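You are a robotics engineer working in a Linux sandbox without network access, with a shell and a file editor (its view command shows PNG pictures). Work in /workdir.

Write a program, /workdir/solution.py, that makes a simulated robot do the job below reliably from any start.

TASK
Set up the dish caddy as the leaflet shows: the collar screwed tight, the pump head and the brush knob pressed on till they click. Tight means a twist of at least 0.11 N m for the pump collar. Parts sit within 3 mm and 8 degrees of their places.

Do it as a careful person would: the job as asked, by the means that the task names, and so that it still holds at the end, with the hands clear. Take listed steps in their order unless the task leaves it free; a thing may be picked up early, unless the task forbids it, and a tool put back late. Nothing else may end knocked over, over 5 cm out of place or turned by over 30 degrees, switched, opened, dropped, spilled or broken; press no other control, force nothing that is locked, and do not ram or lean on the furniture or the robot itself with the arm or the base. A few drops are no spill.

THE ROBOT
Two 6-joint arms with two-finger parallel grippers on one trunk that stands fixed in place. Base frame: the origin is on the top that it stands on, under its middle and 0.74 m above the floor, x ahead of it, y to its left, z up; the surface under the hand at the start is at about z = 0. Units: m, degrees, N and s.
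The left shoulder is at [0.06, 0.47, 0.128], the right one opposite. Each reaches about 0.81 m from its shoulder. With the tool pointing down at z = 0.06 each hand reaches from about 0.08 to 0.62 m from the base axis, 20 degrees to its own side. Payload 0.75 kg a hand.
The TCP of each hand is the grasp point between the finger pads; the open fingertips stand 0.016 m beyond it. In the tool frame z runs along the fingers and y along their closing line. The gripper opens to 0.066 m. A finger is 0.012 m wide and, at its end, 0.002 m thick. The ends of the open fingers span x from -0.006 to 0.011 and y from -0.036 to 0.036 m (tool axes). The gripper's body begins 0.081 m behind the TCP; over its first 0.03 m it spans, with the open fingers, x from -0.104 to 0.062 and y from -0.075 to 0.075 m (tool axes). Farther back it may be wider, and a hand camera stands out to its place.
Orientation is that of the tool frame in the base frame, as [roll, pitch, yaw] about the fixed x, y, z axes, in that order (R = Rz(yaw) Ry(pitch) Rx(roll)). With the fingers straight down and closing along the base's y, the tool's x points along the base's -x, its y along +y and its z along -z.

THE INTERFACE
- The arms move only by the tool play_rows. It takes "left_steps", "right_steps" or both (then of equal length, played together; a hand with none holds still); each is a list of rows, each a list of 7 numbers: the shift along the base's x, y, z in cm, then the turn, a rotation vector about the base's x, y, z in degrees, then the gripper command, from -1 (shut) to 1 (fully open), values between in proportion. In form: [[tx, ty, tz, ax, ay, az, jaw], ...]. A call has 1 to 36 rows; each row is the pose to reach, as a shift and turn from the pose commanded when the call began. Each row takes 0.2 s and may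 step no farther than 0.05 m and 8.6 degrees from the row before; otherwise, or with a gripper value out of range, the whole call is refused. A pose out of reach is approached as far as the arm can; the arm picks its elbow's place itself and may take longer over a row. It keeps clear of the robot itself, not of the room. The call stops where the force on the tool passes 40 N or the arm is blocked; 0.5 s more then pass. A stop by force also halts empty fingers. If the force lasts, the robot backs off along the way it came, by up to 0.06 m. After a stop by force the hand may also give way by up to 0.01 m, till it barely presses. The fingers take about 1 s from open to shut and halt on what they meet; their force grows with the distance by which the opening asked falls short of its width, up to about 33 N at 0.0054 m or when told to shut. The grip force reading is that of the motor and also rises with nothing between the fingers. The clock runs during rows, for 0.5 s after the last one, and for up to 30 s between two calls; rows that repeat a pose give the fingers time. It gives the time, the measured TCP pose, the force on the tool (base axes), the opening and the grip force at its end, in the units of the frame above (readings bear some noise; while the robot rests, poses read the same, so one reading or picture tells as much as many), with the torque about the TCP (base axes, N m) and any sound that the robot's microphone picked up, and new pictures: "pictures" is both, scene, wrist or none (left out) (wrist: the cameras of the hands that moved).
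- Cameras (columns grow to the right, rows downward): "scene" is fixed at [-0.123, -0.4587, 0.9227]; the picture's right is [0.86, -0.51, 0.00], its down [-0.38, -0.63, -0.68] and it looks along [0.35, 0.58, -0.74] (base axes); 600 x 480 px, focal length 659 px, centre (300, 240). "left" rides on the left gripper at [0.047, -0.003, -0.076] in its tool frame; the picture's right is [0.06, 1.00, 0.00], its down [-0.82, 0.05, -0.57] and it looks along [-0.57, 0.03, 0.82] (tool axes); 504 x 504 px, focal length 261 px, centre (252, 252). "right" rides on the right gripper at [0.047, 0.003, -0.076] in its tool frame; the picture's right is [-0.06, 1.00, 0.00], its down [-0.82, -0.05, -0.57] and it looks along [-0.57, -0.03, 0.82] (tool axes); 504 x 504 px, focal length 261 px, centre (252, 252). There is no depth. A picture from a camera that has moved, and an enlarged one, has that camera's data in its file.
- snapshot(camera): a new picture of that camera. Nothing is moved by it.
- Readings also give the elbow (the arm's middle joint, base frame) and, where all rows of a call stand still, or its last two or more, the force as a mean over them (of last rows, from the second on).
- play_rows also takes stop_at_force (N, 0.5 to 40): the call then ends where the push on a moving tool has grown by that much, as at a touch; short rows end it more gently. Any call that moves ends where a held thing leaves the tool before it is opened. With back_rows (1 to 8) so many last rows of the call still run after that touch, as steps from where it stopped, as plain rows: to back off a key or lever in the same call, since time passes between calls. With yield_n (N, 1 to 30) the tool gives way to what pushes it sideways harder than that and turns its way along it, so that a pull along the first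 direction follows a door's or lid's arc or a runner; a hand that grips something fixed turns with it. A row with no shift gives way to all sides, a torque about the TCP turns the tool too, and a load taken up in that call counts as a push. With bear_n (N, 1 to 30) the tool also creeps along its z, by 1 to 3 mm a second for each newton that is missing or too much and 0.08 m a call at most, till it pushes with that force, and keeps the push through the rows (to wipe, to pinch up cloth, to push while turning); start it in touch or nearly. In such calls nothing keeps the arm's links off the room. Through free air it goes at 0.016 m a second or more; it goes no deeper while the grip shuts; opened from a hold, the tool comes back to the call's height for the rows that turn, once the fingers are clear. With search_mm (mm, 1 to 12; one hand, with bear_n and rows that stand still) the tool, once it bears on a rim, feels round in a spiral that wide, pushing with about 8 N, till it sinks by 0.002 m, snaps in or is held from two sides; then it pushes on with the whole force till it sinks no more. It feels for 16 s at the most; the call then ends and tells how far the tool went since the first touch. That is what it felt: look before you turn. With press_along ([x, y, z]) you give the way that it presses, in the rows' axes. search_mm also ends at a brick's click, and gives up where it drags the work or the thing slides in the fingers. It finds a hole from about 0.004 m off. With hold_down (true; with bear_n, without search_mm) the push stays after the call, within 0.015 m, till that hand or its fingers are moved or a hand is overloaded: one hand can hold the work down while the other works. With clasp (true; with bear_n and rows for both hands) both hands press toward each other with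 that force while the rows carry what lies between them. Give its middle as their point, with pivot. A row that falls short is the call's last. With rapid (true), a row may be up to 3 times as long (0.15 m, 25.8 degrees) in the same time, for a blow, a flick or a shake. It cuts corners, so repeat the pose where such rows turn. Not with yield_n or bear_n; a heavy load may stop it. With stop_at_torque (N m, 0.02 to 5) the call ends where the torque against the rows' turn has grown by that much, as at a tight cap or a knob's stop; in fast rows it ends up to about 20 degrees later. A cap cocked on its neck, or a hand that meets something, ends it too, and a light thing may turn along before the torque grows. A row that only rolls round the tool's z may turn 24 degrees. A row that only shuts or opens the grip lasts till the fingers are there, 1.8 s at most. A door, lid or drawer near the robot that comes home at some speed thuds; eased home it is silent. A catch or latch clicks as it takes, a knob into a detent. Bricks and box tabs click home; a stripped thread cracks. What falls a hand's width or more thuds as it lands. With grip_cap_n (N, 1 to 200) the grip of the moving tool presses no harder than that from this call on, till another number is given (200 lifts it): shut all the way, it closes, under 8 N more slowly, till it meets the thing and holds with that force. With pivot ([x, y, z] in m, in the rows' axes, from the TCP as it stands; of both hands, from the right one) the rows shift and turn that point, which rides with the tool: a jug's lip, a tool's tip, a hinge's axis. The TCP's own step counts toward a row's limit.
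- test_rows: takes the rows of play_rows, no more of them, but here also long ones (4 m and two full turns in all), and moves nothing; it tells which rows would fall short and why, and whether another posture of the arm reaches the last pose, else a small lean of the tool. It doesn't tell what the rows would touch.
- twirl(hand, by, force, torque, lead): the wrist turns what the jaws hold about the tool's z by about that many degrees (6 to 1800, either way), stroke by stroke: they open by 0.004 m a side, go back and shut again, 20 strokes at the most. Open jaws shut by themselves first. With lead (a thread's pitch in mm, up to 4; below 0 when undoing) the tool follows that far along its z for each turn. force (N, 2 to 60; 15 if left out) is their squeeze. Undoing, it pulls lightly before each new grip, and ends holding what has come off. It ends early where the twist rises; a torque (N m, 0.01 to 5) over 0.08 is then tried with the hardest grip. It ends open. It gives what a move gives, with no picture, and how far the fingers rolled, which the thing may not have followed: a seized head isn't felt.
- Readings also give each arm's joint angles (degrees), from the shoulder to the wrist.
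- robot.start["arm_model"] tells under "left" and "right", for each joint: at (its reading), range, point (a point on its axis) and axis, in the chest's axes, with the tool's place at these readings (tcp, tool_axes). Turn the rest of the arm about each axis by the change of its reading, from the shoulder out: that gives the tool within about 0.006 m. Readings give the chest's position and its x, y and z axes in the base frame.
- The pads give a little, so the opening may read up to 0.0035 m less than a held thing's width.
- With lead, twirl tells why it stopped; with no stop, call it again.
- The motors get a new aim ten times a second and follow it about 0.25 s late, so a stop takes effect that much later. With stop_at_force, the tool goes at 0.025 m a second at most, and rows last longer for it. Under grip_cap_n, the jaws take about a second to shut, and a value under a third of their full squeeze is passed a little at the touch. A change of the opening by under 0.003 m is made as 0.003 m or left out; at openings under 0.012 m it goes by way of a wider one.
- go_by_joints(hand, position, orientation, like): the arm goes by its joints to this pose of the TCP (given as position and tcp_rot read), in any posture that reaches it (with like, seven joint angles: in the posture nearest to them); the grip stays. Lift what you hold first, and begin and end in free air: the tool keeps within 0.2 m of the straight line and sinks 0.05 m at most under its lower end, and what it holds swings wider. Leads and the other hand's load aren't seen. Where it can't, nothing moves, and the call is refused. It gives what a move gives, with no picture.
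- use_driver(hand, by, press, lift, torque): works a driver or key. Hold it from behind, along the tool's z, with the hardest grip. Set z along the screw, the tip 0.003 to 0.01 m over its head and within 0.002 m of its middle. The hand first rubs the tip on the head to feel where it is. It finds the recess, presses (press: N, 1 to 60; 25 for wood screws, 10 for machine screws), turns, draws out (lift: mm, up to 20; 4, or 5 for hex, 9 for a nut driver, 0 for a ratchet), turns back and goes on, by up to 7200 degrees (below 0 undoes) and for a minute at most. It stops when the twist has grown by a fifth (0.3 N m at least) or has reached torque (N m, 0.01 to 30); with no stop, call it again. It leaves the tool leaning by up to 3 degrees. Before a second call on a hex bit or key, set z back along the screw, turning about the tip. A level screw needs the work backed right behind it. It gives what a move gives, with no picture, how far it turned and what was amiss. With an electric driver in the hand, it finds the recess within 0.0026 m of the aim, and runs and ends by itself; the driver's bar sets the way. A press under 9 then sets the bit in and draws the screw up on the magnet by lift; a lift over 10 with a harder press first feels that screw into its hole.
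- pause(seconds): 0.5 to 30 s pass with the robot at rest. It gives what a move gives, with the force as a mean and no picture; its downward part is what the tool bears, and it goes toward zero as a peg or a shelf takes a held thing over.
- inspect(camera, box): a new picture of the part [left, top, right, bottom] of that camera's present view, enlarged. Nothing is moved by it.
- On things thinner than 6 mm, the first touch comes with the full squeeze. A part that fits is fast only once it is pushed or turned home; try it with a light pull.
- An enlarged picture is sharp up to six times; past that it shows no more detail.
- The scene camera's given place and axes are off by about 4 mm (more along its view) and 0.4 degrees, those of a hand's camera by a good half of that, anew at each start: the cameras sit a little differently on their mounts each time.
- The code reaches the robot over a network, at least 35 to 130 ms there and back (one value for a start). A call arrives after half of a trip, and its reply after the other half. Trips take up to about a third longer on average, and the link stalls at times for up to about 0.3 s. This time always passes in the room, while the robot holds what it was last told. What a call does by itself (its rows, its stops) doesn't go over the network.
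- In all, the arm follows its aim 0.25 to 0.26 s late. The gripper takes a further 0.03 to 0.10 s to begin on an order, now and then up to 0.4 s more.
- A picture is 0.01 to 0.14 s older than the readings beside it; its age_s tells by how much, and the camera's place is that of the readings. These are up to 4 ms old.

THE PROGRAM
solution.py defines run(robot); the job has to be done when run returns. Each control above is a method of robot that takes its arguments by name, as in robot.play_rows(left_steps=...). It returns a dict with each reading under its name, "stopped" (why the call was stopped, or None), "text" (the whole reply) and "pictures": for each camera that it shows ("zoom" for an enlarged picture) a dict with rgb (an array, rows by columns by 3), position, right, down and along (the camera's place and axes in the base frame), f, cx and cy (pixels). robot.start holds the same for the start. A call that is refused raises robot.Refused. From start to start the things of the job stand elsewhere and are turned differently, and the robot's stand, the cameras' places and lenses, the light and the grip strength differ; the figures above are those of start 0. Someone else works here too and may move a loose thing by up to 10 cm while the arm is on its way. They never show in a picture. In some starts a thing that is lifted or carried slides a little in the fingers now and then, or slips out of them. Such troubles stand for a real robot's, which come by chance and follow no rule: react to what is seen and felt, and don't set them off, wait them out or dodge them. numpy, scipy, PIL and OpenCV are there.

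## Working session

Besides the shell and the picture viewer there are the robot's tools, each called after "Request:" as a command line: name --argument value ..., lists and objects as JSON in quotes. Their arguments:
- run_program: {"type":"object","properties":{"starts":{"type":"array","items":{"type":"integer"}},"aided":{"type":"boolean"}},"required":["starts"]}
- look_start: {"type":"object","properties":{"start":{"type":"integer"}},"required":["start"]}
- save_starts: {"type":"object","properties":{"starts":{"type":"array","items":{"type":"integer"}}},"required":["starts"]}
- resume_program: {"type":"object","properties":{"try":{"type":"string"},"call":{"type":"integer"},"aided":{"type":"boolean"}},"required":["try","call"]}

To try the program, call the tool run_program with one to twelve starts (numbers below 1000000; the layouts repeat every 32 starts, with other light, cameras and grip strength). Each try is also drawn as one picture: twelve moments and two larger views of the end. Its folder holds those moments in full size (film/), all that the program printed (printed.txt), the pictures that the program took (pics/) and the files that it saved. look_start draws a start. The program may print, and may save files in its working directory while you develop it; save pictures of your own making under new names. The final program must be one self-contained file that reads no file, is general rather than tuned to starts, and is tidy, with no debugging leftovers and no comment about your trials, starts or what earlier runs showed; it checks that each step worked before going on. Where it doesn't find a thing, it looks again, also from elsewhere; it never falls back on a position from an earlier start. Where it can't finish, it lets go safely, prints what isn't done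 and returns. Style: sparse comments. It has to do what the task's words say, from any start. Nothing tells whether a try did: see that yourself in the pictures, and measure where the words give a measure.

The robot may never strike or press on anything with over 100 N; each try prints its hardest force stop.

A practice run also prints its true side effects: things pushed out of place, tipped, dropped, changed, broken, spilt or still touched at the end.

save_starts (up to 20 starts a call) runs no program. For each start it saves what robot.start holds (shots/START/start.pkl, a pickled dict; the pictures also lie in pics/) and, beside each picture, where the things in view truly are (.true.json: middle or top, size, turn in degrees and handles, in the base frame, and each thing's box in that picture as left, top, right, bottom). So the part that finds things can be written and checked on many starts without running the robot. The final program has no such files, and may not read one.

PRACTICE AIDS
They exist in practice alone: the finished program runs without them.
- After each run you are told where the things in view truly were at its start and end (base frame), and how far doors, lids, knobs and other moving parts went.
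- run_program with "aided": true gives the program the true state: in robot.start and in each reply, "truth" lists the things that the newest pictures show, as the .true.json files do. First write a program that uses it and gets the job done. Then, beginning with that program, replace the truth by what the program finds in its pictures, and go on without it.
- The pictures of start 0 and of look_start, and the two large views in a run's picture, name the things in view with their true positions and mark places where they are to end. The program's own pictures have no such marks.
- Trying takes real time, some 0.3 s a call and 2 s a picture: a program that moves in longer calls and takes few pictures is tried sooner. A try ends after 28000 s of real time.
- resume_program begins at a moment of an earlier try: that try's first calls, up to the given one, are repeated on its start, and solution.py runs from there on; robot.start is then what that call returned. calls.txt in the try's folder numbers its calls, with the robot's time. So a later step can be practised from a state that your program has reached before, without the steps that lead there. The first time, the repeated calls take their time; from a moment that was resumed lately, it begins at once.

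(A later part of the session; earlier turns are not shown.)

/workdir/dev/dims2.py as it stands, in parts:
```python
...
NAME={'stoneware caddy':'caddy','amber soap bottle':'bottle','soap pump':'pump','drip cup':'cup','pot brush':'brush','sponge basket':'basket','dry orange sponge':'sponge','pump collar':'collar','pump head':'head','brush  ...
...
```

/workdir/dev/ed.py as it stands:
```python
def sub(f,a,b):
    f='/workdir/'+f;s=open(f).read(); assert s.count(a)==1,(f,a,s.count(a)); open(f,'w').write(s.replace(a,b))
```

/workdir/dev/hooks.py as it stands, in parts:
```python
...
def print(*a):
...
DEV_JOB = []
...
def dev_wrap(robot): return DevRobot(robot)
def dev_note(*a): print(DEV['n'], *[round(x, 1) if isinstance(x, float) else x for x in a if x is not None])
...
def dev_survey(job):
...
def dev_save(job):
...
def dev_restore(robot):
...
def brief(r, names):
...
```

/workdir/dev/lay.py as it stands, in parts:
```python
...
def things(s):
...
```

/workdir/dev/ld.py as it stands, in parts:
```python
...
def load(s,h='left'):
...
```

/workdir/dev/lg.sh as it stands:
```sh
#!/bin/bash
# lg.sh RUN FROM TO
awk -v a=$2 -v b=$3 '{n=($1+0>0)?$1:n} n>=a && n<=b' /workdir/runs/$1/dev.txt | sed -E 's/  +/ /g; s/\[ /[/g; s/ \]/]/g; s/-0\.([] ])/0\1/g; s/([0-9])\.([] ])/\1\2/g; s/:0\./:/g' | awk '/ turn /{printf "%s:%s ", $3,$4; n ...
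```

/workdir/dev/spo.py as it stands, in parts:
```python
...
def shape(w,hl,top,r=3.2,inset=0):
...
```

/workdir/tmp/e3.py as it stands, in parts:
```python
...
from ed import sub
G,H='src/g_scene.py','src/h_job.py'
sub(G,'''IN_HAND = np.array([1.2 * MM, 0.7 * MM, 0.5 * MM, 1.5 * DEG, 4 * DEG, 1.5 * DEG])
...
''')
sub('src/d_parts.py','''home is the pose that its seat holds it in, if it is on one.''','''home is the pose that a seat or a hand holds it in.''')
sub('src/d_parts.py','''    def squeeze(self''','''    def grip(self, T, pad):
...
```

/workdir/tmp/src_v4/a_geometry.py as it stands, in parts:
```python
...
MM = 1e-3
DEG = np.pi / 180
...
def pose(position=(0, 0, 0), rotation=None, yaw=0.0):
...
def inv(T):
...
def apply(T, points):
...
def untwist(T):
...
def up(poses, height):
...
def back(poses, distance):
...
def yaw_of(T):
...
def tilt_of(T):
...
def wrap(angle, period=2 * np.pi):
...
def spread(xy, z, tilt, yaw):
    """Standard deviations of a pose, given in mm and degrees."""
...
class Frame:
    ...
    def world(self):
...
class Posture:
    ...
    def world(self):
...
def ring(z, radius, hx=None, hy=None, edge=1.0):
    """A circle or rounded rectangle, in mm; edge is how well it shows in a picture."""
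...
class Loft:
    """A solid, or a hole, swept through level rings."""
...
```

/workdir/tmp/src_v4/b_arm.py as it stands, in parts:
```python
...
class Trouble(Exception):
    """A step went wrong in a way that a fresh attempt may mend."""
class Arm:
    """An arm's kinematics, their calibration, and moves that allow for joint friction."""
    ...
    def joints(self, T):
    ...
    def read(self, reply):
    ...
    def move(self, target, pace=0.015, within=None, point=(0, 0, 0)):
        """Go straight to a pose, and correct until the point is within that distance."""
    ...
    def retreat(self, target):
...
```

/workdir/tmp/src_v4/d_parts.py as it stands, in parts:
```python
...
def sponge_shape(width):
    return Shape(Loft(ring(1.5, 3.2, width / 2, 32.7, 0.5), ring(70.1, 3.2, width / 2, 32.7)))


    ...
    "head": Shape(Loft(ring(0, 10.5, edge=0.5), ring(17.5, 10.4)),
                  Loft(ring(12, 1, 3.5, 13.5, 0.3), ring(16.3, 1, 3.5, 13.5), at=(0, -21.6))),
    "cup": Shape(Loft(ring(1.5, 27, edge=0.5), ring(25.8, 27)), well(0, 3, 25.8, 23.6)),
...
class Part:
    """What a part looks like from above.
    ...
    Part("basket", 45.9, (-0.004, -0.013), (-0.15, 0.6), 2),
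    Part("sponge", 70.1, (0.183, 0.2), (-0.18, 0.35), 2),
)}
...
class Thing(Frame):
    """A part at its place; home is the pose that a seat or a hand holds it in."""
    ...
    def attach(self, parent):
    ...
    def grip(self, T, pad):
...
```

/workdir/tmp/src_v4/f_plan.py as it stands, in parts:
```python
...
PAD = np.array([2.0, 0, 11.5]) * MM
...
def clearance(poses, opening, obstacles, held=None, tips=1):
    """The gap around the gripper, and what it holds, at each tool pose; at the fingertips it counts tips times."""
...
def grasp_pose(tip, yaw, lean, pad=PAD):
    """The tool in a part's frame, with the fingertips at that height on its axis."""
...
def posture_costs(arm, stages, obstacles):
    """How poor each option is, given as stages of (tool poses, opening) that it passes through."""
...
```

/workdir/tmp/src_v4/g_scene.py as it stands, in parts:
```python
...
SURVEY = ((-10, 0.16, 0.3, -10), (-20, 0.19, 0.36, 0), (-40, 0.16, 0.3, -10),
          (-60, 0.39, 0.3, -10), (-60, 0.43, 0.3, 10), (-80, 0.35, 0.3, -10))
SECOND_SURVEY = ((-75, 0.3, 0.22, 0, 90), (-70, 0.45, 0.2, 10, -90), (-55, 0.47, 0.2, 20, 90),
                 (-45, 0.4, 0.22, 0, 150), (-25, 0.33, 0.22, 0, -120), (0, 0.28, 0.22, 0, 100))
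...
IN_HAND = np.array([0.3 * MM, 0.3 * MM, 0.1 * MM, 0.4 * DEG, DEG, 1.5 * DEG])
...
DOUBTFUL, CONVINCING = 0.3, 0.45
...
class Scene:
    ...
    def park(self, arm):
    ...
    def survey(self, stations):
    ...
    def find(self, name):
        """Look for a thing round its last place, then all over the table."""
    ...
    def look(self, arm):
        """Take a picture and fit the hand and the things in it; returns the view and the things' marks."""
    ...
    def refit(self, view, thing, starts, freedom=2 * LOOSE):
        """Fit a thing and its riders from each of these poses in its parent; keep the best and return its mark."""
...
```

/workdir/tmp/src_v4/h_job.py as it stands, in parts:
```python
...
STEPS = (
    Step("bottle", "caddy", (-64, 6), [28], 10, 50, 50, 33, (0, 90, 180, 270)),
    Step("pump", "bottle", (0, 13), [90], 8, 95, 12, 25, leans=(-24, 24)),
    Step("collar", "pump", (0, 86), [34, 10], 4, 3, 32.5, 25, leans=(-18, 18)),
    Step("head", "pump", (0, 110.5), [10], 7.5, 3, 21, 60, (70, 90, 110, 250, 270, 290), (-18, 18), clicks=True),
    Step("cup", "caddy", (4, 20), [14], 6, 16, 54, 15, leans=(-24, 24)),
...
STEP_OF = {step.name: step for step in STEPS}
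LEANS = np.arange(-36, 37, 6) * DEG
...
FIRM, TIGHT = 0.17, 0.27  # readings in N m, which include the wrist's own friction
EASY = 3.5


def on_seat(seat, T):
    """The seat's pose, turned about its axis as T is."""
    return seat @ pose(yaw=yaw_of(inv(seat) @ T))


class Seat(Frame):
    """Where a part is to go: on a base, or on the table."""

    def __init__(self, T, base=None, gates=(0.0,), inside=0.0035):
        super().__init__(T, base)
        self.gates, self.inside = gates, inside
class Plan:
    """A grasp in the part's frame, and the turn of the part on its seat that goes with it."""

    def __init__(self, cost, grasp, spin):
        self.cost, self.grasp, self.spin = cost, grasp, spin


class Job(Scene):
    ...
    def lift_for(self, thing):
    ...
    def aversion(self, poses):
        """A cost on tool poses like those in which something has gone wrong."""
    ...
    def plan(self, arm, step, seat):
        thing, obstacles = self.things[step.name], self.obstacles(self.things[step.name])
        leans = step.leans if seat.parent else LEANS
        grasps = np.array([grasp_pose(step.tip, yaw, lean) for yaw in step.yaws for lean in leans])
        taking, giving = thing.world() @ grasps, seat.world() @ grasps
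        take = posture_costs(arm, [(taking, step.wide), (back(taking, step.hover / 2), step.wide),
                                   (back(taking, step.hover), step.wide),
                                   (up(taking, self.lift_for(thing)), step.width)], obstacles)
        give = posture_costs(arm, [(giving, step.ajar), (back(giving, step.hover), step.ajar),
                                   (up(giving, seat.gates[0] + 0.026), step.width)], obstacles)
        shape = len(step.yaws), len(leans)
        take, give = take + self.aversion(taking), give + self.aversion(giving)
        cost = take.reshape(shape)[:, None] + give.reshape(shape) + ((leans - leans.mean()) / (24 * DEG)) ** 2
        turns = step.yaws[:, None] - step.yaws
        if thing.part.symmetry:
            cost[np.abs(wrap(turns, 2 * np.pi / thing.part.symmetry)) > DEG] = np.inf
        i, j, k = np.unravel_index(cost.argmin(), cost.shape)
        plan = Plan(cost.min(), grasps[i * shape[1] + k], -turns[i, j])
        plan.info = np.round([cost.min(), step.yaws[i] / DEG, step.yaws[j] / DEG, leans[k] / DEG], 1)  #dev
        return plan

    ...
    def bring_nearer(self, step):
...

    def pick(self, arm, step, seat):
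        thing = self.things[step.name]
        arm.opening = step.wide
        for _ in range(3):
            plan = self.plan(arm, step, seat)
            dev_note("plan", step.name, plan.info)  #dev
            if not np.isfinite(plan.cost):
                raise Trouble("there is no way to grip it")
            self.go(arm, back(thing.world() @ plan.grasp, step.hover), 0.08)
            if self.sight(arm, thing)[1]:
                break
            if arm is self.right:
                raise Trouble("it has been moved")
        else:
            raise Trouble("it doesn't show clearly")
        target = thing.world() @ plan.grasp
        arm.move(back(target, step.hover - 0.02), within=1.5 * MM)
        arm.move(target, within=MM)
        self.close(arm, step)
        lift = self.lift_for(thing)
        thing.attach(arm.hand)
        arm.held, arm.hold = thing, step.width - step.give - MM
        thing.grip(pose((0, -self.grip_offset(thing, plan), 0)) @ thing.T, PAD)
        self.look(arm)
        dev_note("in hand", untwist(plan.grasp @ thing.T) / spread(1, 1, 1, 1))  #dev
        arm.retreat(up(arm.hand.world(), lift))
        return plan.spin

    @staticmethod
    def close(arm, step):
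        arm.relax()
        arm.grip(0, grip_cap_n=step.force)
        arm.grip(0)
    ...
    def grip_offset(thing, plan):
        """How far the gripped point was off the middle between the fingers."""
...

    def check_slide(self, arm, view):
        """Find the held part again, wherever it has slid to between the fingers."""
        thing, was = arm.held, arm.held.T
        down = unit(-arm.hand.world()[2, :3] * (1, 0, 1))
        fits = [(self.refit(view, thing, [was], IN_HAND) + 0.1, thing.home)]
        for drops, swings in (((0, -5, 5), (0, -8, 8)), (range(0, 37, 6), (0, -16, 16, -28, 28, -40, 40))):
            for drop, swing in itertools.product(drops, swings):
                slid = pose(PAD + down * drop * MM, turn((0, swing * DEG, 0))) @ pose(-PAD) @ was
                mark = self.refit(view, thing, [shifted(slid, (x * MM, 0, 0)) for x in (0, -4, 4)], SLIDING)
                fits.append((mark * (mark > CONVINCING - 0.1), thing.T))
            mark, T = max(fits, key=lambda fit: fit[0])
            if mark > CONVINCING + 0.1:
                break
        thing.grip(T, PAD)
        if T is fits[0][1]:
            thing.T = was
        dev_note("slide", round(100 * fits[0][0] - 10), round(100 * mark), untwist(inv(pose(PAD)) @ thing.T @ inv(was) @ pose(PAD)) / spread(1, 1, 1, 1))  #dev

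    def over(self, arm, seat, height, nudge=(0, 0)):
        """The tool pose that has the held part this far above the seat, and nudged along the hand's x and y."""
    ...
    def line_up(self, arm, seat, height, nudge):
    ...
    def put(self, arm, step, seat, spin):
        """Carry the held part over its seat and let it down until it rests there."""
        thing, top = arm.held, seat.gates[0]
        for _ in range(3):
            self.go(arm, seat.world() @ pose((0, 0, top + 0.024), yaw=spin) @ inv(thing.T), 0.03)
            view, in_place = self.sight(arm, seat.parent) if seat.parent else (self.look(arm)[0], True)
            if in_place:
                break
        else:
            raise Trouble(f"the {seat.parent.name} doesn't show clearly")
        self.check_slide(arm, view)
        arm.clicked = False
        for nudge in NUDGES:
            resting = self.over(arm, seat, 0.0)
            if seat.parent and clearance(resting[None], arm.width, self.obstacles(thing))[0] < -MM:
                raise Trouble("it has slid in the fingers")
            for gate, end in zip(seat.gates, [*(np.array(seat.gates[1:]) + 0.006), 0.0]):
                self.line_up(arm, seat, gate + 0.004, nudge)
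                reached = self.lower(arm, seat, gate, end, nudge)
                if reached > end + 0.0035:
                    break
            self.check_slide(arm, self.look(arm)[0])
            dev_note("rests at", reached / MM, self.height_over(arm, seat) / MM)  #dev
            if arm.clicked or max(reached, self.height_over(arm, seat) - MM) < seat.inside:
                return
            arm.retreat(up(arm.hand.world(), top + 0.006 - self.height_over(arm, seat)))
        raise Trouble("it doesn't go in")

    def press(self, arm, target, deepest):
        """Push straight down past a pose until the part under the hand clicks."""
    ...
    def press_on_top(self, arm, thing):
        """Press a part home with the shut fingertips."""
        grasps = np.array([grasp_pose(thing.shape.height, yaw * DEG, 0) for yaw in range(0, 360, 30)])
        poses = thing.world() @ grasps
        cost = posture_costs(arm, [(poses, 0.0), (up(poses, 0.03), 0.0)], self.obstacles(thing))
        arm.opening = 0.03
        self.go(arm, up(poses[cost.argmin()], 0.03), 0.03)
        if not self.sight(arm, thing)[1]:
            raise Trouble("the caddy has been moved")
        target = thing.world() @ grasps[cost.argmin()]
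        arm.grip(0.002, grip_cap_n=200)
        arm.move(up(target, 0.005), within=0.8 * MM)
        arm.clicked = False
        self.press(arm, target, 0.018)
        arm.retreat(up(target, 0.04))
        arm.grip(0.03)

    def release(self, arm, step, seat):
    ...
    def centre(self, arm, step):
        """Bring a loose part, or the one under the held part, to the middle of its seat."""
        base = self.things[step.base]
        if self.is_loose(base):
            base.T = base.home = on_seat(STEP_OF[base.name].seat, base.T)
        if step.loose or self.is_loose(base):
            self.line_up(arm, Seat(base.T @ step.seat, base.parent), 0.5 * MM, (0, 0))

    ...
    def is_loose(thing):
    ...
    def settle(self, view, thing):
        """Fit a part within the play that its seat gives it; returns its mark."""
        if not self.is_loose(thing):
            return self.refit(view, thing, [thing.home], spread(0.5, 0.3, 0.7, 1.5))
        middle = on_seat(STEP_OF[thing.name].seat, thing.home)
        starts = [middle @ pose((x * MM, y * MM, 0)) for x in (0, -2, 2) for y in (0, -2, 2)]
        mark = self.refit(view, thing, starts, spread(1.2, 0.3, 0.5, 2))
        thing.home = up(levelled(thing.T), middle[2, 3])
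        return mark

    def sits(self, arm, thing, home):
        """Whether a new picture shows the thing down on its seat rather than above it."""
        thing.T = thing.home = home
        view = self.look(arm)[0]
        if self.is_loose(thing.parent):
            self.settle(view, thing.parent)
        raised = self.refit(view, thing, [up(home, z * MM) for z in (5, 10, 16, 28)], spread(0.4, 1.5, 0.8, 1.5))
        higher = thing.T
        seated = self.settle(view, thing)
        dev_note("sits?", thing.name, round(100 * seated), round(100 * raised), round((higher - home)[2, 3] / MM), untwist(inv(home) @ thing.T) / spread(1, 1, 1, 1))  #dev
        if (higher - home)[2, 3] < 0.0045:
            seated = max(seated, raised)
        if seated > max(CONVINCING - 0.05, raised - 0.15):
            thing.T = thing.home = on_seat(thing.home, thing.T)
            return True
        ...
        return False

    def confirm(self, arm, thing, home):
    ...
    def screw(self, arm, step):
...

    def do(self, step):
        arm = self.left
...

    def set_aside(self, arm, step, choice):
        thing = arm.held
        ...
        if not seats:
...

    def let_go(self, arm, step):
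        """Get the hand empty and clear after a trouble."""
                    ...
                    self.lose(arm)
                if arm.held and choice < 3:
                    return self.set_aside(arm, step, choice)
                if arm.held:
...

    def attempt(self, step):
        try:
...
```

```bash
cd /workdir/dev; cat > /tmp/q.py <<'E'
import sys;sys.path.insert(0,'/workdir/dev')
from draw import *
L=pickle.load(open('/workdir/runs/023_start124/log.pkl','rb'))
for lk in L['looks']:
    if 283<lk['n']<350: print(lk['n'],'hand',lk['hand'][:3,3]/MM,lk['res'][:3,3]/MM,{n:lk['things'][n][:3,3]/MM for n in('cup','brush','knob')}, tilt_of(lk['things']['brush'])/DEG, L['calls'][lk['n']][2]['left_position'])
E
python3 /tmp/q.py; sh lg.sh 023_start124 344 400 170 | grep -v " down "
```

```text
284 hand [280.8  164.64  63.56] [ 0.11 -0.   -0.63] {'cup': array([284.54, 167.45,  19.92]), 'brush': array([283.98, 166.75,  23.67]), 'knob': array([391.35, -22.84,   0.01])} 1.5360359730745574 [0.2811, 0.1708, 0.0635]
286 hand [280.34 165.21  63.37] [ 0.11 -0.07 -0.37] {'cup': array([284.56, 167.39,  19.93]), 'brush': array([284.75, 168.28,  23.59]), 'knob': array([391.35, -22.84,   0.01])} 1.2622496543285489 [0.2808, 0.1713, 0.0637]
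290 hand [271.52 157.7  114.37] [-0.04 -0.05  0.13] {'cup': array([284.14, 168.06,  19.88]), 'brush': array([284.73, 168.67,  22.87]), 'knob': array([391.35, -22.84,   0.01])} 1.154587426995222 [0.2722, 0.164, 0.1152]
292 hand [386.09 -12.13  67.01] [-0.14 -0.04  0.35] {'cup': array([284.14, 168.06,  19.88]), 'brush': array([285.13, 168.98,  22.87]), 'knob': array([391.  , -22.06,   0.06])} 0.4778478181619675 [0.3859, -0.0058, 0.0669]
301 hand [390.91 -22.25  23.94] [-0.  0.  0.] {'cup': array([284.14, 168.06,  19.88]), 'brush': array([285.13, 168.98,  22.87]), 'knob': array([390.71, -21.76,   0.33])} 0.4778478181619675 [0.3907, -0.0163, 0.0236]
305 hand [288.44 167.03 122.55] [-0.09  0.04  0.13] {'cup': array([283.63, 168.08,  20.11]), 'brush': array([284.67, 169.25,  23.12]), 'knob': array([288.31, 166.97,  98.93])} 0.41146153129648005 [0.2874, 0.1732, 0.1215]
309 hand [284.71 169.09  96.63] [ 0.01 -0.    0.05] {'cup': array([283.58, 168.18,  20.06]), 'brush': array([284.62, 169.34,  23.07]), 'knob': array([284.41, 169.3 ,  73.01])} 0.28008733585706125 [0.2837, 0.1751, 0.0956]
314 hand [285.12 168.94  84.43] [ 0.03 -0.02  0.06] {'cup': array([283.76, 168.2 ,  20.08]), 'brush': array([285.19, 168.7 ,  23.15]), 'knob': array([285.02, 169.01,  60.81])} 0.557418960987579 [0.2841, 0.1749, 0.0834]
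322 hand [280.01 175.05 137.58] [0.22 0.1  0.21] {'cup': array([284.25, 167.6 ,  20.15]), 'brush': array([285.45, 168.42,  23.25]), 'knob': array([286.41, 166.78,  59.86])} 1.354803404874301 [0.2792, 0.181, 0.1365]
324 hand [288.84 165.67 131.52] [ 0.   -0.09  0.16] {'cup': array([284.42, 167.24,  20.13]), 'brush': array([286.68, 165.63,  23.18]), 'knob': array([286.92, 165.79,  59.74])} 0.1418159339985681 [0.2879, 0.172, 0.1316]
333 hand [289.51 164.7  143.29] [ 0.07 -0.04  0.11] {'cup': array([284.62, 167.17,  20.07]), 'brush': array([286.8 , 165.36,  23.12]), 'knob': array([286.66, 165.66,  59.65])} 0.3917351779233487 [0.2887, 0.171, 0.1434]
336 hand [268.07 153.12 112.43] [-0.01 -0.08  0.16] {'cup': array([284.58, 167.08,  20.11]), 'brush': array([285.19, 167.05,  31.74]), 'knob': array([286.15, 166.31,  68.26])} 1.5703143042852816 [0.2692, 0.1593, 0.1137]
347 hand [277.61 171.45 123.35] [-0.06 -0.07  0.1 ] {'cup': array([284.37, 167.22,  20.08]), 'brush': array([285.58, 164.78,  31.8 ]), 'knob': array([285.99, 165.69,  68.33])} 1.6889454264828831 [0.2771, 0.1778, 0.1227]
344 plan brush [2.1 135 90 12]
347 look caddy:82 knob:28 head:55 basket:89 cup:62 pump:68 brush:41 bottle:77 collar:74 [-0.1 -0.1 0.1 0.1 0 0] 
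352 gripped 33.3 17.3
brush: the grip missed it
354 plan brush [2.1 165 90 12]
356 look caddy:85 knob:27 head:51 basket:80 cup:63 holder:86 pump:86 brush:49 bottle:68 collar:75 [-0.1 0.1 0 0 0 0] 
363 gripped 33.3 16.7
brush: the grip missed it
365 plan brush [2.6 330 255 -18]
368 look caddy:89 knob:89 basket:89 cup:92 holder:95 brush:70 bottle:66 collar:67 [-0.1 -0.1 0.3 -0.2 0 0] 
373 gripped 32.8 18.1
brush: the grip missed it
375 plan brush [3.1 195 30 18]
378 look caddy:75 knob:30 head:47 basket:76 cup:72 holder:84 pump:80 brush:53 bottle:69 collar:75 [-0.1 0 0 0.1 0.1 0] 
385 gripped 33.3 17.6
brush: the grip missed it
Stopped: the brush could not be fitted
Not done: brush, basket, sponge
cpu 51 calls 389 time 705.4
```

```bash
cd /workdir/dev; cat > /tmp/e.py <<'E'
import sys;sys.path.insert(0,'/workdir/dev')
from ed import sub
sub('src/d_parts.py','ring(1.5, 3.2, width / 2, 32.7, 0.5), ring(70.1, 3.2, width / 2, 32.7)','ring(1.5, 3.2, width / 2, 33, 0.5), ring(69.6, 3.2, width / 2, 33)')
sub('src/d_parts.py','Loft(ring(12, 1, 3.5, 13.5, 0.3), ring(16.3, 1, 3.5, 13.5), at=(0, -21.6))),','Loft(ring(13.2, 1, 4, 13.5, 0.3), ring(15.8, 1, 4, 13.5), at=(0, -21.6)), step=1.5),')
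sub('src/d_parts.py','Part("sponge", 70.1,','Part("sponge", 69.6,')
sub('src/h_job.py','''def on_seat(seat, T):
    """The seat's pose, turned about its axis as T is."""
    return seat @ pose(yaw=yaw_of(inv(seat) @ T))
''','''def on_seat(seat, T):
    """The seat's pose, turned about its axis as T is."""
    return seat @ pose(yaw=yaw_of(inv(seat) @ T))


def spun(thing, T):
    """The poses that a part may have rolled to unseen: the head's body is round, but its spout isn't."""
    spins = (0, -5, 5, -10, 10, -15, 15, -20, 20, -26, 26) if thing.name == "head" else (0,)
    return [T @ pose(yaw=spin * DEG) for spin in spins]
''')
sub('src/h_job.py','''        thing, was = arm.held, arm.held.T
        down = unit''','''        self.check_spin(arm.held, view)
        thing, was = arm.held, arm.held.T
        down = unit''')
sub('src/h_job.py','''        if T is fits[0][1]:
            thing.T = was
''','''        if T is fits[0][1]:
            thing.T = was
        else:
            self.check_spin(thing, view)
''')
sub('src/h_job.py','''    def check_slide(self, arm, view):''','''    def check_spin(self, thing, view):
        if thing.name == "head":
            was = thing.T
            self.refit(view, thing, spun(thing, was), IN_HAND)
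            T = on_seat(was, thing.T)
            thing.grip(on_seat(thing.home, T), PAD)
            thing.T = T
            dev_note("spin", yaw_of(inv(was) @ T) / DEG)  #dev

    def check_slide(self, arm, view):''')
sub('src/h_job.py','''return self.refit(view, thing, [thing.home], spread(0.5, 0.3, 0.7, 1.5))''','''return self.refit(view, thing, spun(thing, thing.home), spread(0.5, 0.3, 0.7, 1.5))''')
sub('src/h_job.py','''        self.close(arm, step)
        lift = self.lift_for(thing)
        thing.attach(arm.hand)
        arm.held, arm.hold = thing, step.width - step.give - MM
        thing.grip(pose((0, -self.grip_offset(thing, plan), 0)) @ thing.T, PAD)
        self.look(arm)
        dev_note("in hand", untwist(plan.grasp @ thing.T) / spread(1, 1, 1, 1))  #dev
        arm.retreat(up(arm.hand.world(), lift))
        return plan.spin
''','''        self.close(arm, step)
        thing.attach(arm.hand)
        arm.held, arm.hold = thing, step.width - step.give - MM
        thing.grip(pose((0, -self.grip_offset(thing, plan), 0)) @ thing.T, PAD)
        self.look(arm)
        dev_note("in hand", untwist(plan.grasp @ thing.T) / spread(1, 1, 1, 1))  #dev
        return plan.spin

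    def pick(self, arm, step, seat):
        lift = self.lift_for(self.things[step.name])
        spin = self.take_hold(arm, step, seat)
        arm.retreat(up(arm.hand.world(), lift))
        return spin
''')
sub('src/h_job.py','''    def pick(self, arm, step, seat):
        thing = self.things[step.name]
        arm.opening = step.wide''','''    def take_hold(self, arm, step, seat):
        thing = self.things[step.name]
        arm.opening = step.wide''')
E
python3 /tmp/e.py; cat > x.py <<'E'
def run(robot):
    job = dev_restore(robot); arm = job.left; step = STEP_OF['head']; head = job.things['head']
    print(job.sits(arm, head, head.home), yaw_of(inv(job.seat(step).T) @ head.T) / DEG)
    seat = job.seat(step)
    job.take_hold(arm, step, Seat(head.T, head.parent, [0]))
    for k in range(3):
        arm.move(job.over(arm, seat, 0.0), pace=0.005)
        v = job.look(arm)[0]; job.check_spin(head, v)
        builtins.print(arm.twist, yaw_of(inv(seat.world()) @ head.world()) / DEG, brief(arm.reply, ['head', 'pump', 'collar', 'caddy']))
    job.release(arm, step, seat)
    print(job.sits(arm, head, head.T), yaw_of(inv(job.seat(step).T) @ head.T) / DEG)
    builtins.print(brief(arm.reply, ['head', 'pump', 'collar', 'caddy']))
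    dev_save(job)
E
cd ..; python3 build.py 023_start117:218 dev/x.py && python3 -c "import solution" && echo ok; grep -c . runs/023_start117/calls.txt; sed -n '216,220p' runs/023_start117/calls.txt | cut -c1-120
```

```text
ok
388
216 421.4 s play_rows
217 423.5 s play_rows
218 424.3 s play_rows
219 433.4 s play_rows
220 436.1 s play_rows
```

Request:
resume_program --try "023_start117" --call 218 --aided true

```text
start 117: the program ran to its end; ended at 453 s after 20 calls; force stops 0; side effects: none; picture: runs/024_start117/film.png
truly, at the start (base frame, m): stoneware caddy middle [0.347, 0.145, 0.017], turned 151.0 degrees; amber soap bottle middle [0.409, 0.332, 0.052], turned -14.0 degrees; soap pump middle [0.204, 0.324, 0.068], turned -82.0 degrees; drip cup middle [0.268, 0.003, 0.013], turned -2.0 degrees; pot brush middle [0.159, -0.081, 0.023], turned -18.0 degrees; sponge basket middle [0.142, 0.224, 0.023], turned -179.0 degrees; dry orange sponge middle [0.38, 0.001, 0.036], turned 88.0 degrees; pump collar middle [0.288, 0.276, 0.008], turned 106.0 degrees; pump head middle [0.327, 0.347, 0.009], turned -89.0 degrees; brush knob middle [0.193, 0.134, 0.014], turned 145.0 degrees; burr ring middle [0.355, -0.415, 0.012], turned -90.0 degrees; shaft bridge middle [0.275, -0.42, 0.008], turned -90.0 degrees; mill case middle [0.315, -0.29, 0.037], turned -90.0 degrees; mill crank middle [0.205, -0.427, 0.019], turned -90.0 degrees; coffee mill leaflet middle [0.564, -0.29, 0.133], turned -90.0 degrees; grounds drawer middle [0.195, -0.292, 0.018], turned 0.0 degrees
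truly, at the end (base frame, m): stoneware caddy middle [0.348, 0.144, 0.017], turned 151.0 degrees; amber soap bottle middle [0.404, 0.113, 0.058], turned -29.0 degrees; drip cup middle [0.268, 0.003, 0.013], turned -2.0 degrees; pot brush middle [0.159, -0.081, 0.023], turned -18.0 degrees; sponge basket middle [0.142, 0.224, 0.023], turned -179.0 degrees; dry orange sponge middle [0.38, 0.001, 0.036], turned 88.0 degrees; pump collar middle [0.404, 0.113, 0.106], turned 94.0 degrees; pump head middle [0.41, 0.125, 0.138], turned 151.0 degrees; brush knob middle [0.193, 0.134, 0.014], turned 145.0 degrees; dish caddy leaflet middle [0.564, 0.16, 0.133], turned -90.0 degrees; burr ring middle [0.355, -0.415, 0.012], turned -90.0 degrees; shaft bridge middle [0.275, -0.42, 0.008], turned -90.0 degrees; mill crank middle [0.205, -0.427, 0.019], turned -90.0 degrees; mill case middle [0.315, -0.29, 0.037], turned -90.0 degrees; wooden pump holder middle [0.205, 0.323, 0.023], turned -83.0 degrees; burr shaft middle [0.365, -0.18, 0.052], turned -90.0 degrees
-0.01 -0.7296564080549713 head:[409. 123. 139.],150,t1 pump:[403. 112.  79.],-76,t1 collar:[403. 112. 107.],95,t1 caddy:[348. 144.  17.],151,t0
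-0.06 -0.2870980197178634 head:[409. 123. 139.],151,t2 pump:[403. 112.  79.],-76,t1 collar:[403. 112. 107.],95,t1 caddy:[348. 144.  17.],151,t0
0.0 -0.03528356542857145 head:[409. 121. 139.],151,t2 pump:[403. 112.  80.],-76,t1 collar:[403. 111. 107.],95,t1 caddy:[348. 144.  17.],151,t0
head:[410. 125. 138.],151,t2 pump:[404. 113.  79.],-76,t0 collar:[404. 113. 106.],94,t0 caddy:[348. 144.  17.],151,t0
```

```bash
cd /workdir/dev; python3 rd.py 023_start117 218 218 head pump collar | cut -c1-260;python3 rd.py 023_start117 187 187 head pump collar | cut -c1-260; cat ../runs/024_start117/dev.txt | cut -c1-150; grep -o "moving parts.*" ../runs/024_start117/printed.txt | head; ls ../runs/024_start117
```

```text
218 l 1 [ 0.  0.  0.  0.  0.  0. 53.]  -> [399.8 108.8 190.4] [-4.3  5.9 -6.3] 0.0528  pump[404 113  79]y-77t0 collar[404 112 106]y94t0 head[412 122 138]y138t1
187 l 1 [ 0.   0.   0.   0.   0.   0.  44.5]  -> [402.8 110.8 161.8] [ 1.4 -0.9 -7.4] 0.044  pump[403 113  79]y-78t0 collar[404 113 106]y93t0 head[327 347   9]y-89t0
219 look caddy:0.82 head:0.43 collar:0.68 cup:0.76 bottle:0.81 sponge:0.90 [ 0.2 -0.1 -0.3 -0.2  0.   0. ] 
219 sits? head 53 42 1 [ -0.1  -0.6   0.1  -0.    0.2 -12.2]
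True -12.632217242412787
219 plan head [  0.5 110.  110.    6. ]
221 look caddy:0.73 head:0.63 collar:0.74 cup:0.61 bottle:0.64 sponge:0.93 [-0.   0.  -0.  -0.2 -0.1  0. ] 
227 gripped 20.9 24.0
228 look caddy:0.57 head:0.63 collar:0.62 bottle:0.70 sponge:0.93 [ 0.  -0.1 -0.2 -0.2 -0.1  0. ] 
228 in hand [ 0.  -0.4 -2.4 -0.2 -0.3  0.2]
230 look caddy:0.63 head:0.63 collar:0.74 bottle:0.70 sponge:0.93 [-0.   0.1  0.1 -0.  -0.2 -0. ] 
230 spin 0.1
232 look caddy:0.63 head:0.64 collar:0.72 bottle:0.63 sponge:0.94 [ 0.   0.   0.  -0.  -0.2 -0. ] 
232 spin 0.2
234 look caddy:0.65 head:0.63 collar:0.64 bottle:0.74 sponge:0.90 [ 0.1  0.  -0.1  0.  -0.3 -0. ] 
234 spin 0.2
236 opened 52.8 aside -0.7
238 look caddy:0.67 head:0.67 collar:0.75 bottle:0.66 sponge:0.92 [-0.1 -0.  -0.1 -0.  -0.1  0. ] 
238 sits? head 67 72 1 [-0.2 -0.6  0.2  0.2  0.  -0. ]
True 0.3394142566235302
cpu 2 calls 238 time 453.4
calls.txt
dev.txt
film
film.png
log.pkl
pics
printed.txt
solution.py
```

```bash
cd /workdir/dev; cat > /tmp/e.py <<'E'
import sys;sys.path.insert(0,'/workdir/dev')
from ed import sub
F='src/h_job.py'
s=open('/workdir/'+F).read()
a=s.index('    def do(self, step):');b=s.index('    def set_aside(')
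s=s[:a]+'''    def misfit(self, step):
        """How far a seated part is off its place, as a share of what is allowed."""
        thing = self.things[step.name]
        off = [np.linalg.norm((each.T - STEP_OF[each.name].seat)[:2, 3]) / (3 * MM)
               for each in (thing, thing.parent) if self.is_loose(each)]
        if step.name == "head":
            off.append(abs(yaw_of(inv(self.seat(step).T) @ thing.T)) / (8 * DEG))
        return max(off, default=0.0)

    def insert(self, arm, step):
        self.bring_nearer(step)
        seat = self.seat(step)
        self.put(arm, step, seat, self.pick(arm, step, seat))
        if step.clicks:
            self.press(arm, self.over(arm, seat, 0.0), 0.013)
        if step.loose or (arm.clicked and self.is_loose(seat.parent)):
            self.centre(arm, step)
        self.release(arm, step, seat)

    def adjust(self, arm, step):
        thing = self.things[step.name]
        self.take_hold(arm, step, Seat(thing.T, thing.parent))
        self.centre(arm, step)
        self.release(arm, step, self.seat(step))
        self.confirm(arm, thing, thing.T)

    def do(self, step, adjustments):
        arm = self.left
        if step.name not in self.things:
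            self.find("holder" if step.name == "pump" else step.name)
        thing = self.things[step.name]
        if not arm.clicked and (thing.home is None or thing.parent is not self.things[step.base]):
            self.insert(arm, step)
        if thing.home is None:
            self.confirm(arm, thing, thing.T)
        if step.name == "collar":
            self.screw(arm, step)
        if step.clicks and not arm.clicked:
            self.press_on_top(arm, thing)
            self.confirm(arm, thing, thing.home)
            if not arm.clicked:
                raise Trouble("it doesn't click")
        for limit in (0.45, 0.55, 0.7)[:adjustments]:
            dev_note("misfit", step.name, round(100 * self.misfit(step)))  #dev
            if self.misfit(step) < limit:
                break
            self.adjust(arm, step)

'''+s[b:]
a=s.index('    def attempt(self, step):')
s=s[:a]+'''    def carry_out(self, step):
        self.left.clicked = False
        for attempt in range(ATTEMPTS):
            try:
                self.park(self.right)
                return self.do(step, ATTEMPTS - 1 - attempt)
            except Trouble as trouble:
                print(f"{step.name}: {trouble}")
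            for arm in self.arms:
                if not arm.parked:
                    self.mishaps.append(arm.hand.world())
                    self.let_go(arm, step)
        raise Trouble(f"the {step.name} could not be fitted")

    def work(self):
        try:
            self.survey(SURVEY)
        except Trouble as trouble:
            print(f"looking round: {trouble}")
            self.survey(SECOND_SURVEY + SURVEY)
        dev_survey(self)  #dev
        for step in STEPS:
            self.carry_out(step)
            self.done.append(step.name)


def run(robot):
    robot = dev_wrap(robot)  #dev
    job = Job(robot)
    DEV_JOB.append(job)  #dev
    try:
        job.work()
    except Trouble as trouble:
        print("Stopped:", trouble)
    for arm in job.arms:
        with contextlib.suppress(Trouble):
            job.park(arm)
    missing = [step.name for step in STEPS if step.name not in job.done or job.misfit(step) > 1]
    print("Not done: " + ", ".join(missing) if missing else "The caddy is set up.")
    dev_save(job)  #dev
'''
open('/workdir/'+F,'w').write(s)
sub(F,'EASY = 3.5\n','EASY, ATTEMPTS = 3.5, 7\n')
sub(F,'''        self.check_slide(arm, view)
        arm.clicked = False
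''','''        self.check_slide(arm, view)
''')
sub(F,'''        arm.clicked = False
        self.press(arm, target, 0.018)''','''        self.press(arm, target, 0.018)''')
sub(F,'''        """Bring a loose part, or the one under the held part, to the middle of its seat."""''','''        """Bring the held part, with a loose one that it is fixed on, to the middle of its seat."""''')
sub(F,'''        if step.loose or self.is_loose(base):
            self.line_up(arm, Seat(base.T @ step.seat, base.parent), 0.5 * MM, (0, 0))''','''        self.line_up(arm, Seat(base.T @ self.seat(step).T, base.parent), 0.5 * MM, (0, 0))''')
sub(F,'if seated > max(CONVINCING - 0.05, raised - 0.15):','if arm.clicked or seated > max(CONVINCING - 0.05, raised - 0.15):')
sub(F,'''                if arm.held and choice < 3:
                    return self.set_aside''','''                if arm.held and np.linalg.norm((arm.held.world() - self.seat(step).world())[:3, 3]) < step.inside:
                    return self.release(arm, step, self.seat(step))
                if arm.held and choice < 3:
                    return self.set_aside''')
E
python3 /tmp/e.py; python3 study.py 20 4 7; cat lay20.py | head -30
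```

```text
20 bot 0.3/0 pum 0.1/0 col 1.4/-18 hea 1.1/12 cup 1.7/-6 bru 1.8/-12 kno 0.5/-12 bas inf/-36[infNone] spo 0.4/12  3
4 bot 0.2/0 pum 0.4/-6 col 0.4/0 hea 0.4/0 cup 2.2/-12 bru 1.5/-6 kno 0.7/6 bas 1.0/-6 spo 0.9/12  2
7 bot 0.9/18 pum 0.3/6 col 0.7/0 hea 1.5/-18 cup 2.1/-6 bru 1.6/12 kno 0.7/6 bas 4.3/-12[3.3R] spo 0.5/6  5
import sys,pickle,time;sys.path.insert(0,'../src')
import h_job;from h_job import *
from lay import things,NAME
np.set_printoptions(precision=0,suppress=True,linewidth=200)
for s in (20,13,17,7):
    d=things(s);print(s,{NAME.get(n,n):(round(t['centre'][0]*1e3),round(t['centre'][1]*1e3),round(t['yaw'])) for n,t in d.items() if NAME.get(n) in('basket','sponge','caddy') or (t['centre'][1]<0 and t['centre'][1]>-.2 and t['centre'][0]<.5)})
```

```bash
cd /workdir/dev; python3 lay20.py; cat > /tmp/q.py <<'E'
import sys,pickle,time;sys.path.insert(0,'/workdir/src');sys.path.insert(0,'/workdir/dev')
import h_job;from h_job import *
from lay import things,NAME
np.set_printoptions(precision=0,suppress=True,linewidth=200)
s=20
st=pickle.load(open(f'../shots/{s}/start.pkl','rb'));job=Job(type('R',(),dict(start=st)));d=things(s)
for n,t in d.items():
    if n in NAME: job.things[NAME[n]]=Thing(NAME[n],pose((*t['centre'][:2],0),yaw=t['yaw']*DEG))
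th=job.things['basket'];step=STEP_OF['basket']
for op in (62,50,46):
  for yaw in step.yaws:
    G=th.world()@np.array([grasp_pose(step.tip,yaw,l) for l in LEANS])
    q=job.left.joints(G)
    print(op,yaw/DEG,'room',np.nan_to_num(np.minimum(q-Arm.LOW,Arm.HIGH-q).min(1))/DEG,'gap',clearance(G,op*MM,job.fixtures[:1],tips=6)/MM)
E
python3 /tmp/q.py; python3 - <<'E'
import sys;sys.path.insert(0,'/workdir/dev')
from mont import mont
import glob,cv2
ims=[cv2.imread(f)[:,:,::-1] for f in sorted(glob.glob('/workdir/shots/20/pics/*scene.png'))]
im=ims[0];cv2.imwrite('/workdir/tmp/m.png',cv2.resize(im[150:480,0:400],None,fx=2.5,fy=2.5,interpolation=cv2.INTER_CUBIC)[:,:,::-1])
E
```

```text
20 {'caddy': (305, 160, -90), 'brush': (353, -12, 23), 'basket': (97, 21, 10), 'sponge': (229, -15, -19), 'burr shaft': (365, -180, -90), 'knurled grind nut': (300, -170, -90), 'bean hopper': (215, -165, -90)}
13 {'caddy': (301, 98, 83), 'basket': (100, -47, -8), 'sponge': (400, 208, 164), 'knob': (282, -49, -165), 'burr shaft': (365, -180, -90), 'knurled grind nut': (300, -170, -90)}
17 {'caddy': (364, 206, -89), 'cup': (202, -12, -18), 'basket': (416, -35, -61), 'sponge': (369, -111, -107), 'bean hopper': (265, -165, -90), 'knurled grind nut': (350, -170, -90)}
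7 {'caddy': (384, 202, 160), 'basket': (371, -57, -99), 'sponge': (114, 144, 101)}
62 90.0 room [-0.  3. -1. -4. -5. -6. -7. -7. -7. -8. -8. -8. -7.] gap [-25. -27. -28. -29. -29. -29. -31. -34. -34. -34. -33. -32. -33.]
62 270.0 room [ 4. 14. 23. 29. 34. 38. 42. 45. 36. 27. 18.  9.  0.] gap [-33. -32. -33. -34. -34. -34. -33. -29. -29. -29. -28. -27. -25.]
50 90.0 room [-0.  3. -1. -4. -5. -6. -7. -7. -7. -8. -8. -8. -7.] gap [11.  9.  8.  7.  6.  6.  2.  2.  1.  1.  2.  0. -1.]
50 270.0 room [ 4. 14. 23. 29. 34. 38. 42. 45. 36. 27. 18.  9.  0.] gap [-1.  0.  2.  1.  1.  2.  2.  6.  6.  7.  8.  9. 11.]
46 90.0 room [-0.  3. -1. -4. -5. -6. -7. -7. -7. -8. -8. -8. -7.] gap [18. 18. 17. 17. 17. 17. 14. 13. 13. 13. 13. 11.  9.]
46 270.0 room [ 4. 14. 23. 29. 34. 38. 42. 45. 36. 27. 18.  9.  0.] gap [ 4.  4.  4.  4.  4. 13. 14. 17. 17. 17. 17. 18. 18.]
```

View /workdir/tmp/m.png

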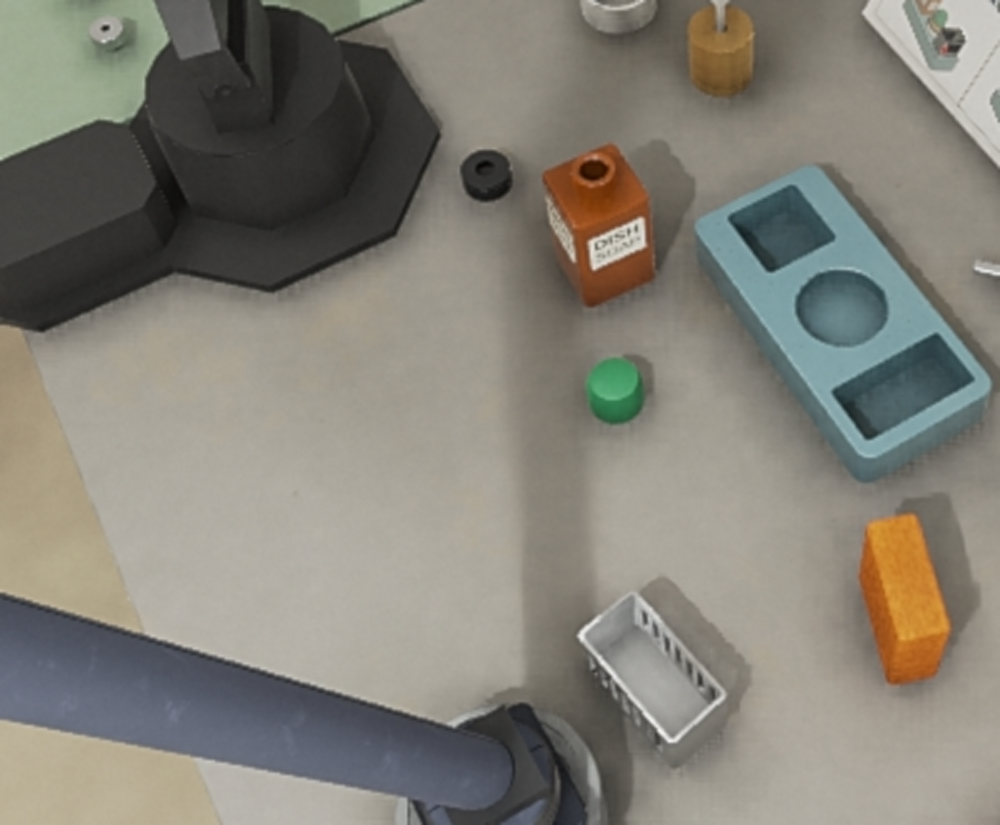

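```bash
cd /workdir/dev; cat > /tmp/e.py <<'E'
import sys;sys.path.insert(0,'/workdir/dev')
from ed import sub
F='src/h_job.py'
sub(F,'''    """A grasp in the part's frame, and the turn of the part on its seat that goes with it."""

    def __init__(self, cost, grasp, spin):
        self.cost, self.grasp, self.spin = cost, grasp, spin''','''    """A grasp in the part's frame, and the opening and the turn of the part on its seat that go with it."""

    def __init__(self, cost, grasp, opening, spin):
        self.cost, self.grasp, self.opening, self.spin = cost, grasp, opening, spin''')
sub(F,'''        take = posture_costs(arm, [(taking, step.wide), (back(taking, step.hover / 2), step.wide),
                                   (back(taking, step.hover), step.wide),
                                   (up(taking, self.lift_for(thing)), step.width)], obstacles)
''','''        openings = step.wide, step.ajar + 2 * MM
        takes = np.array([posture_costs(arm, [(back(taking, share * step.hover), opening) for share in (0, 0.5, 1)]
                                        + [(up(taking, self.lift_for(thing)), step.width)], obstacles)
                          for opening in openings]) + [[0], [1.5]]
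''')
sub(F,'take, give = take + self.aversion(taking)','take, give = takes.min(axis=0) + self.aversion(taking)')
sub(F,'''        plan = Plan(cost.min(), grasps[i * shape[1] + k], -turns[i, j])''','''        best = i * shape[1] + k
        plan = Plan(cost.min(), grasps[best], openings[takes[:, best].argmin()], -turns[i, j])''')
sub(F,'''        arm.opening = step.wide
        for _ in range(3):''','''        for _ in range(3):''')
sub(F,'''                raise Trouble("there is no way to grip it")
''','''                raise Trouble("there is no way to grip it")
            arm.opening = plan.opening
''')
E
python3 /tmp/e.py; python3 study.py 20 13 17
cat > slips.py <<'E'
"""true in-hand motion during carries"""
import sys,pickle,glob,numpy as np
sys.path.insert(0,'/workdir/src');from a_geometry import *
np.set_printoptions(precision=0,suppress=True,linewidth=200)
N=0
for pat in sys.argv[1:]:
  for d in sorted(glob.glob(f'/workdir/runs/{pat}*')):
    try: L=pickle.load(open(d+'/log.pkl','rb'))
    except Exception: continue
    prev=None;o=''
    for lk in L['looks']:
        h=lk['held']
        if not h or h not in lk['truth']:
            if not h: prev=None
            continue
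        t=lk['truth'][h];H=lk['hand']
        cur=(h,lk['n'],np.r_[apply(inv(H),np.array(t['centre']))/MM],t['yaw']-yaw_of(H)/DEG,t['tilt'])
        if prev and prev[0]==h:
            dp=cur[2]-prev[2];dy=wrap(cur[3]-prev[3],360);N+=1
            if abs(dp[2])>3 or abs(dy)>5 or abs(cur[4]-prev[4])>5: o+=f' {h}@{cur[1]}{dp}y{dy:.0f}t{prev[4]}>{cur[4]}'
        prev=cur
    print(d.split('/')[-1],o)
print(N)
E
python3 slips.py 018 019 023
```

```text
20 bot 0.3/0 pum 0.1/0 col 1.4/-18 hea 1.1/12 cup 1.7/-6 bru 1.8/-12 kno 0.5/-12 bas 3.1/6 spo 0.4/12  3
13 bot 0.7/-6 pum 0.3/6 col 0.4/0 hea 1.0/-6 cup 2.0/-6 bru 1.8/-12 kno 4.7/0[3.5L] bas 1.2/6 spo 0.5/6  21
17 bot 0.6/0 pum 0.3/0 col 0.5/0 hea 0.4/0 cup 2.1/-12 bru 1.5/-6 kno 0.5/-12 bas inf/-36[3.2R] spo inf/-12[2.4R]  10
018_start101  bottle@37[-3.  2.  3.]y-0t0>1 collar@100[ 3. -3. -0.]y15t0>2
018_start102  head@207[ 2. -0.  2.]y-0t1>10
018_start103 
018_start104  collar@101[-0.  3. -1.]y6t0>1 cup@234[-1. -2.  5.]y-2t0>6 knob@313[-13.  -2.   3.]y-1t0>2
018_start108  basket@328[-1. -0. -1.]y-0t1>8
018_start128 
019_start103 
019_start105  head@209[ 14. -26.   5.]y1t0>3 knob@288[-16. -15.  -4.]y1t0>1
019_start106  bottle@36[ 0.  5. 25.]y0t0>5 bottle@41[-1.  5. -9.]y-1t5>14 bottle@46[-0. -3. -4.]y1t14>10 bottle@51[  1.  -4. -12.]y-1t10>2 head@226[-1. -5.  4.]y-5t0>5
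019_start107 
019_start109 
019_start110  bottle@35[ 1.  6. 15.]y-0t0>2
019_start111 
019_start112 
019_start113 
019_start114  pump@66[-0.  1. -1.]y-8t0>0
019_start115  sponge@366[-1.  1. -4.]y1t6>18 sponge@384[ 2. -1. -8.]y1t17>41 sponge@390[ 2.  0. -4.]y-0t41>3
019_start116  brush@251[3. 3. 0.]y7t0>2 basket@313[0. 0. 6.]y0t0>1
023_start103 
023_start117  head@200[2. 2. 0.]y-10t0>2
023_start118 
023_start119  head@203[ 2. -1.  1.]y9t0>2
023_start120 
023_start121  basket@338[6. 1. 3.]y0t0>1
023_start122 
023_start123 
023_start124 
023_start125 
023_start126 
023_start130  sponge@353[ 3. -8.  4.]y-0t0>2
986
```

```bash
cd /workdir; rm -rf tmp/src_v5; cp -r src tmp/src_v5; python3 build.py && python3 -c "import solution" && echo ok
```

```text
ok
```

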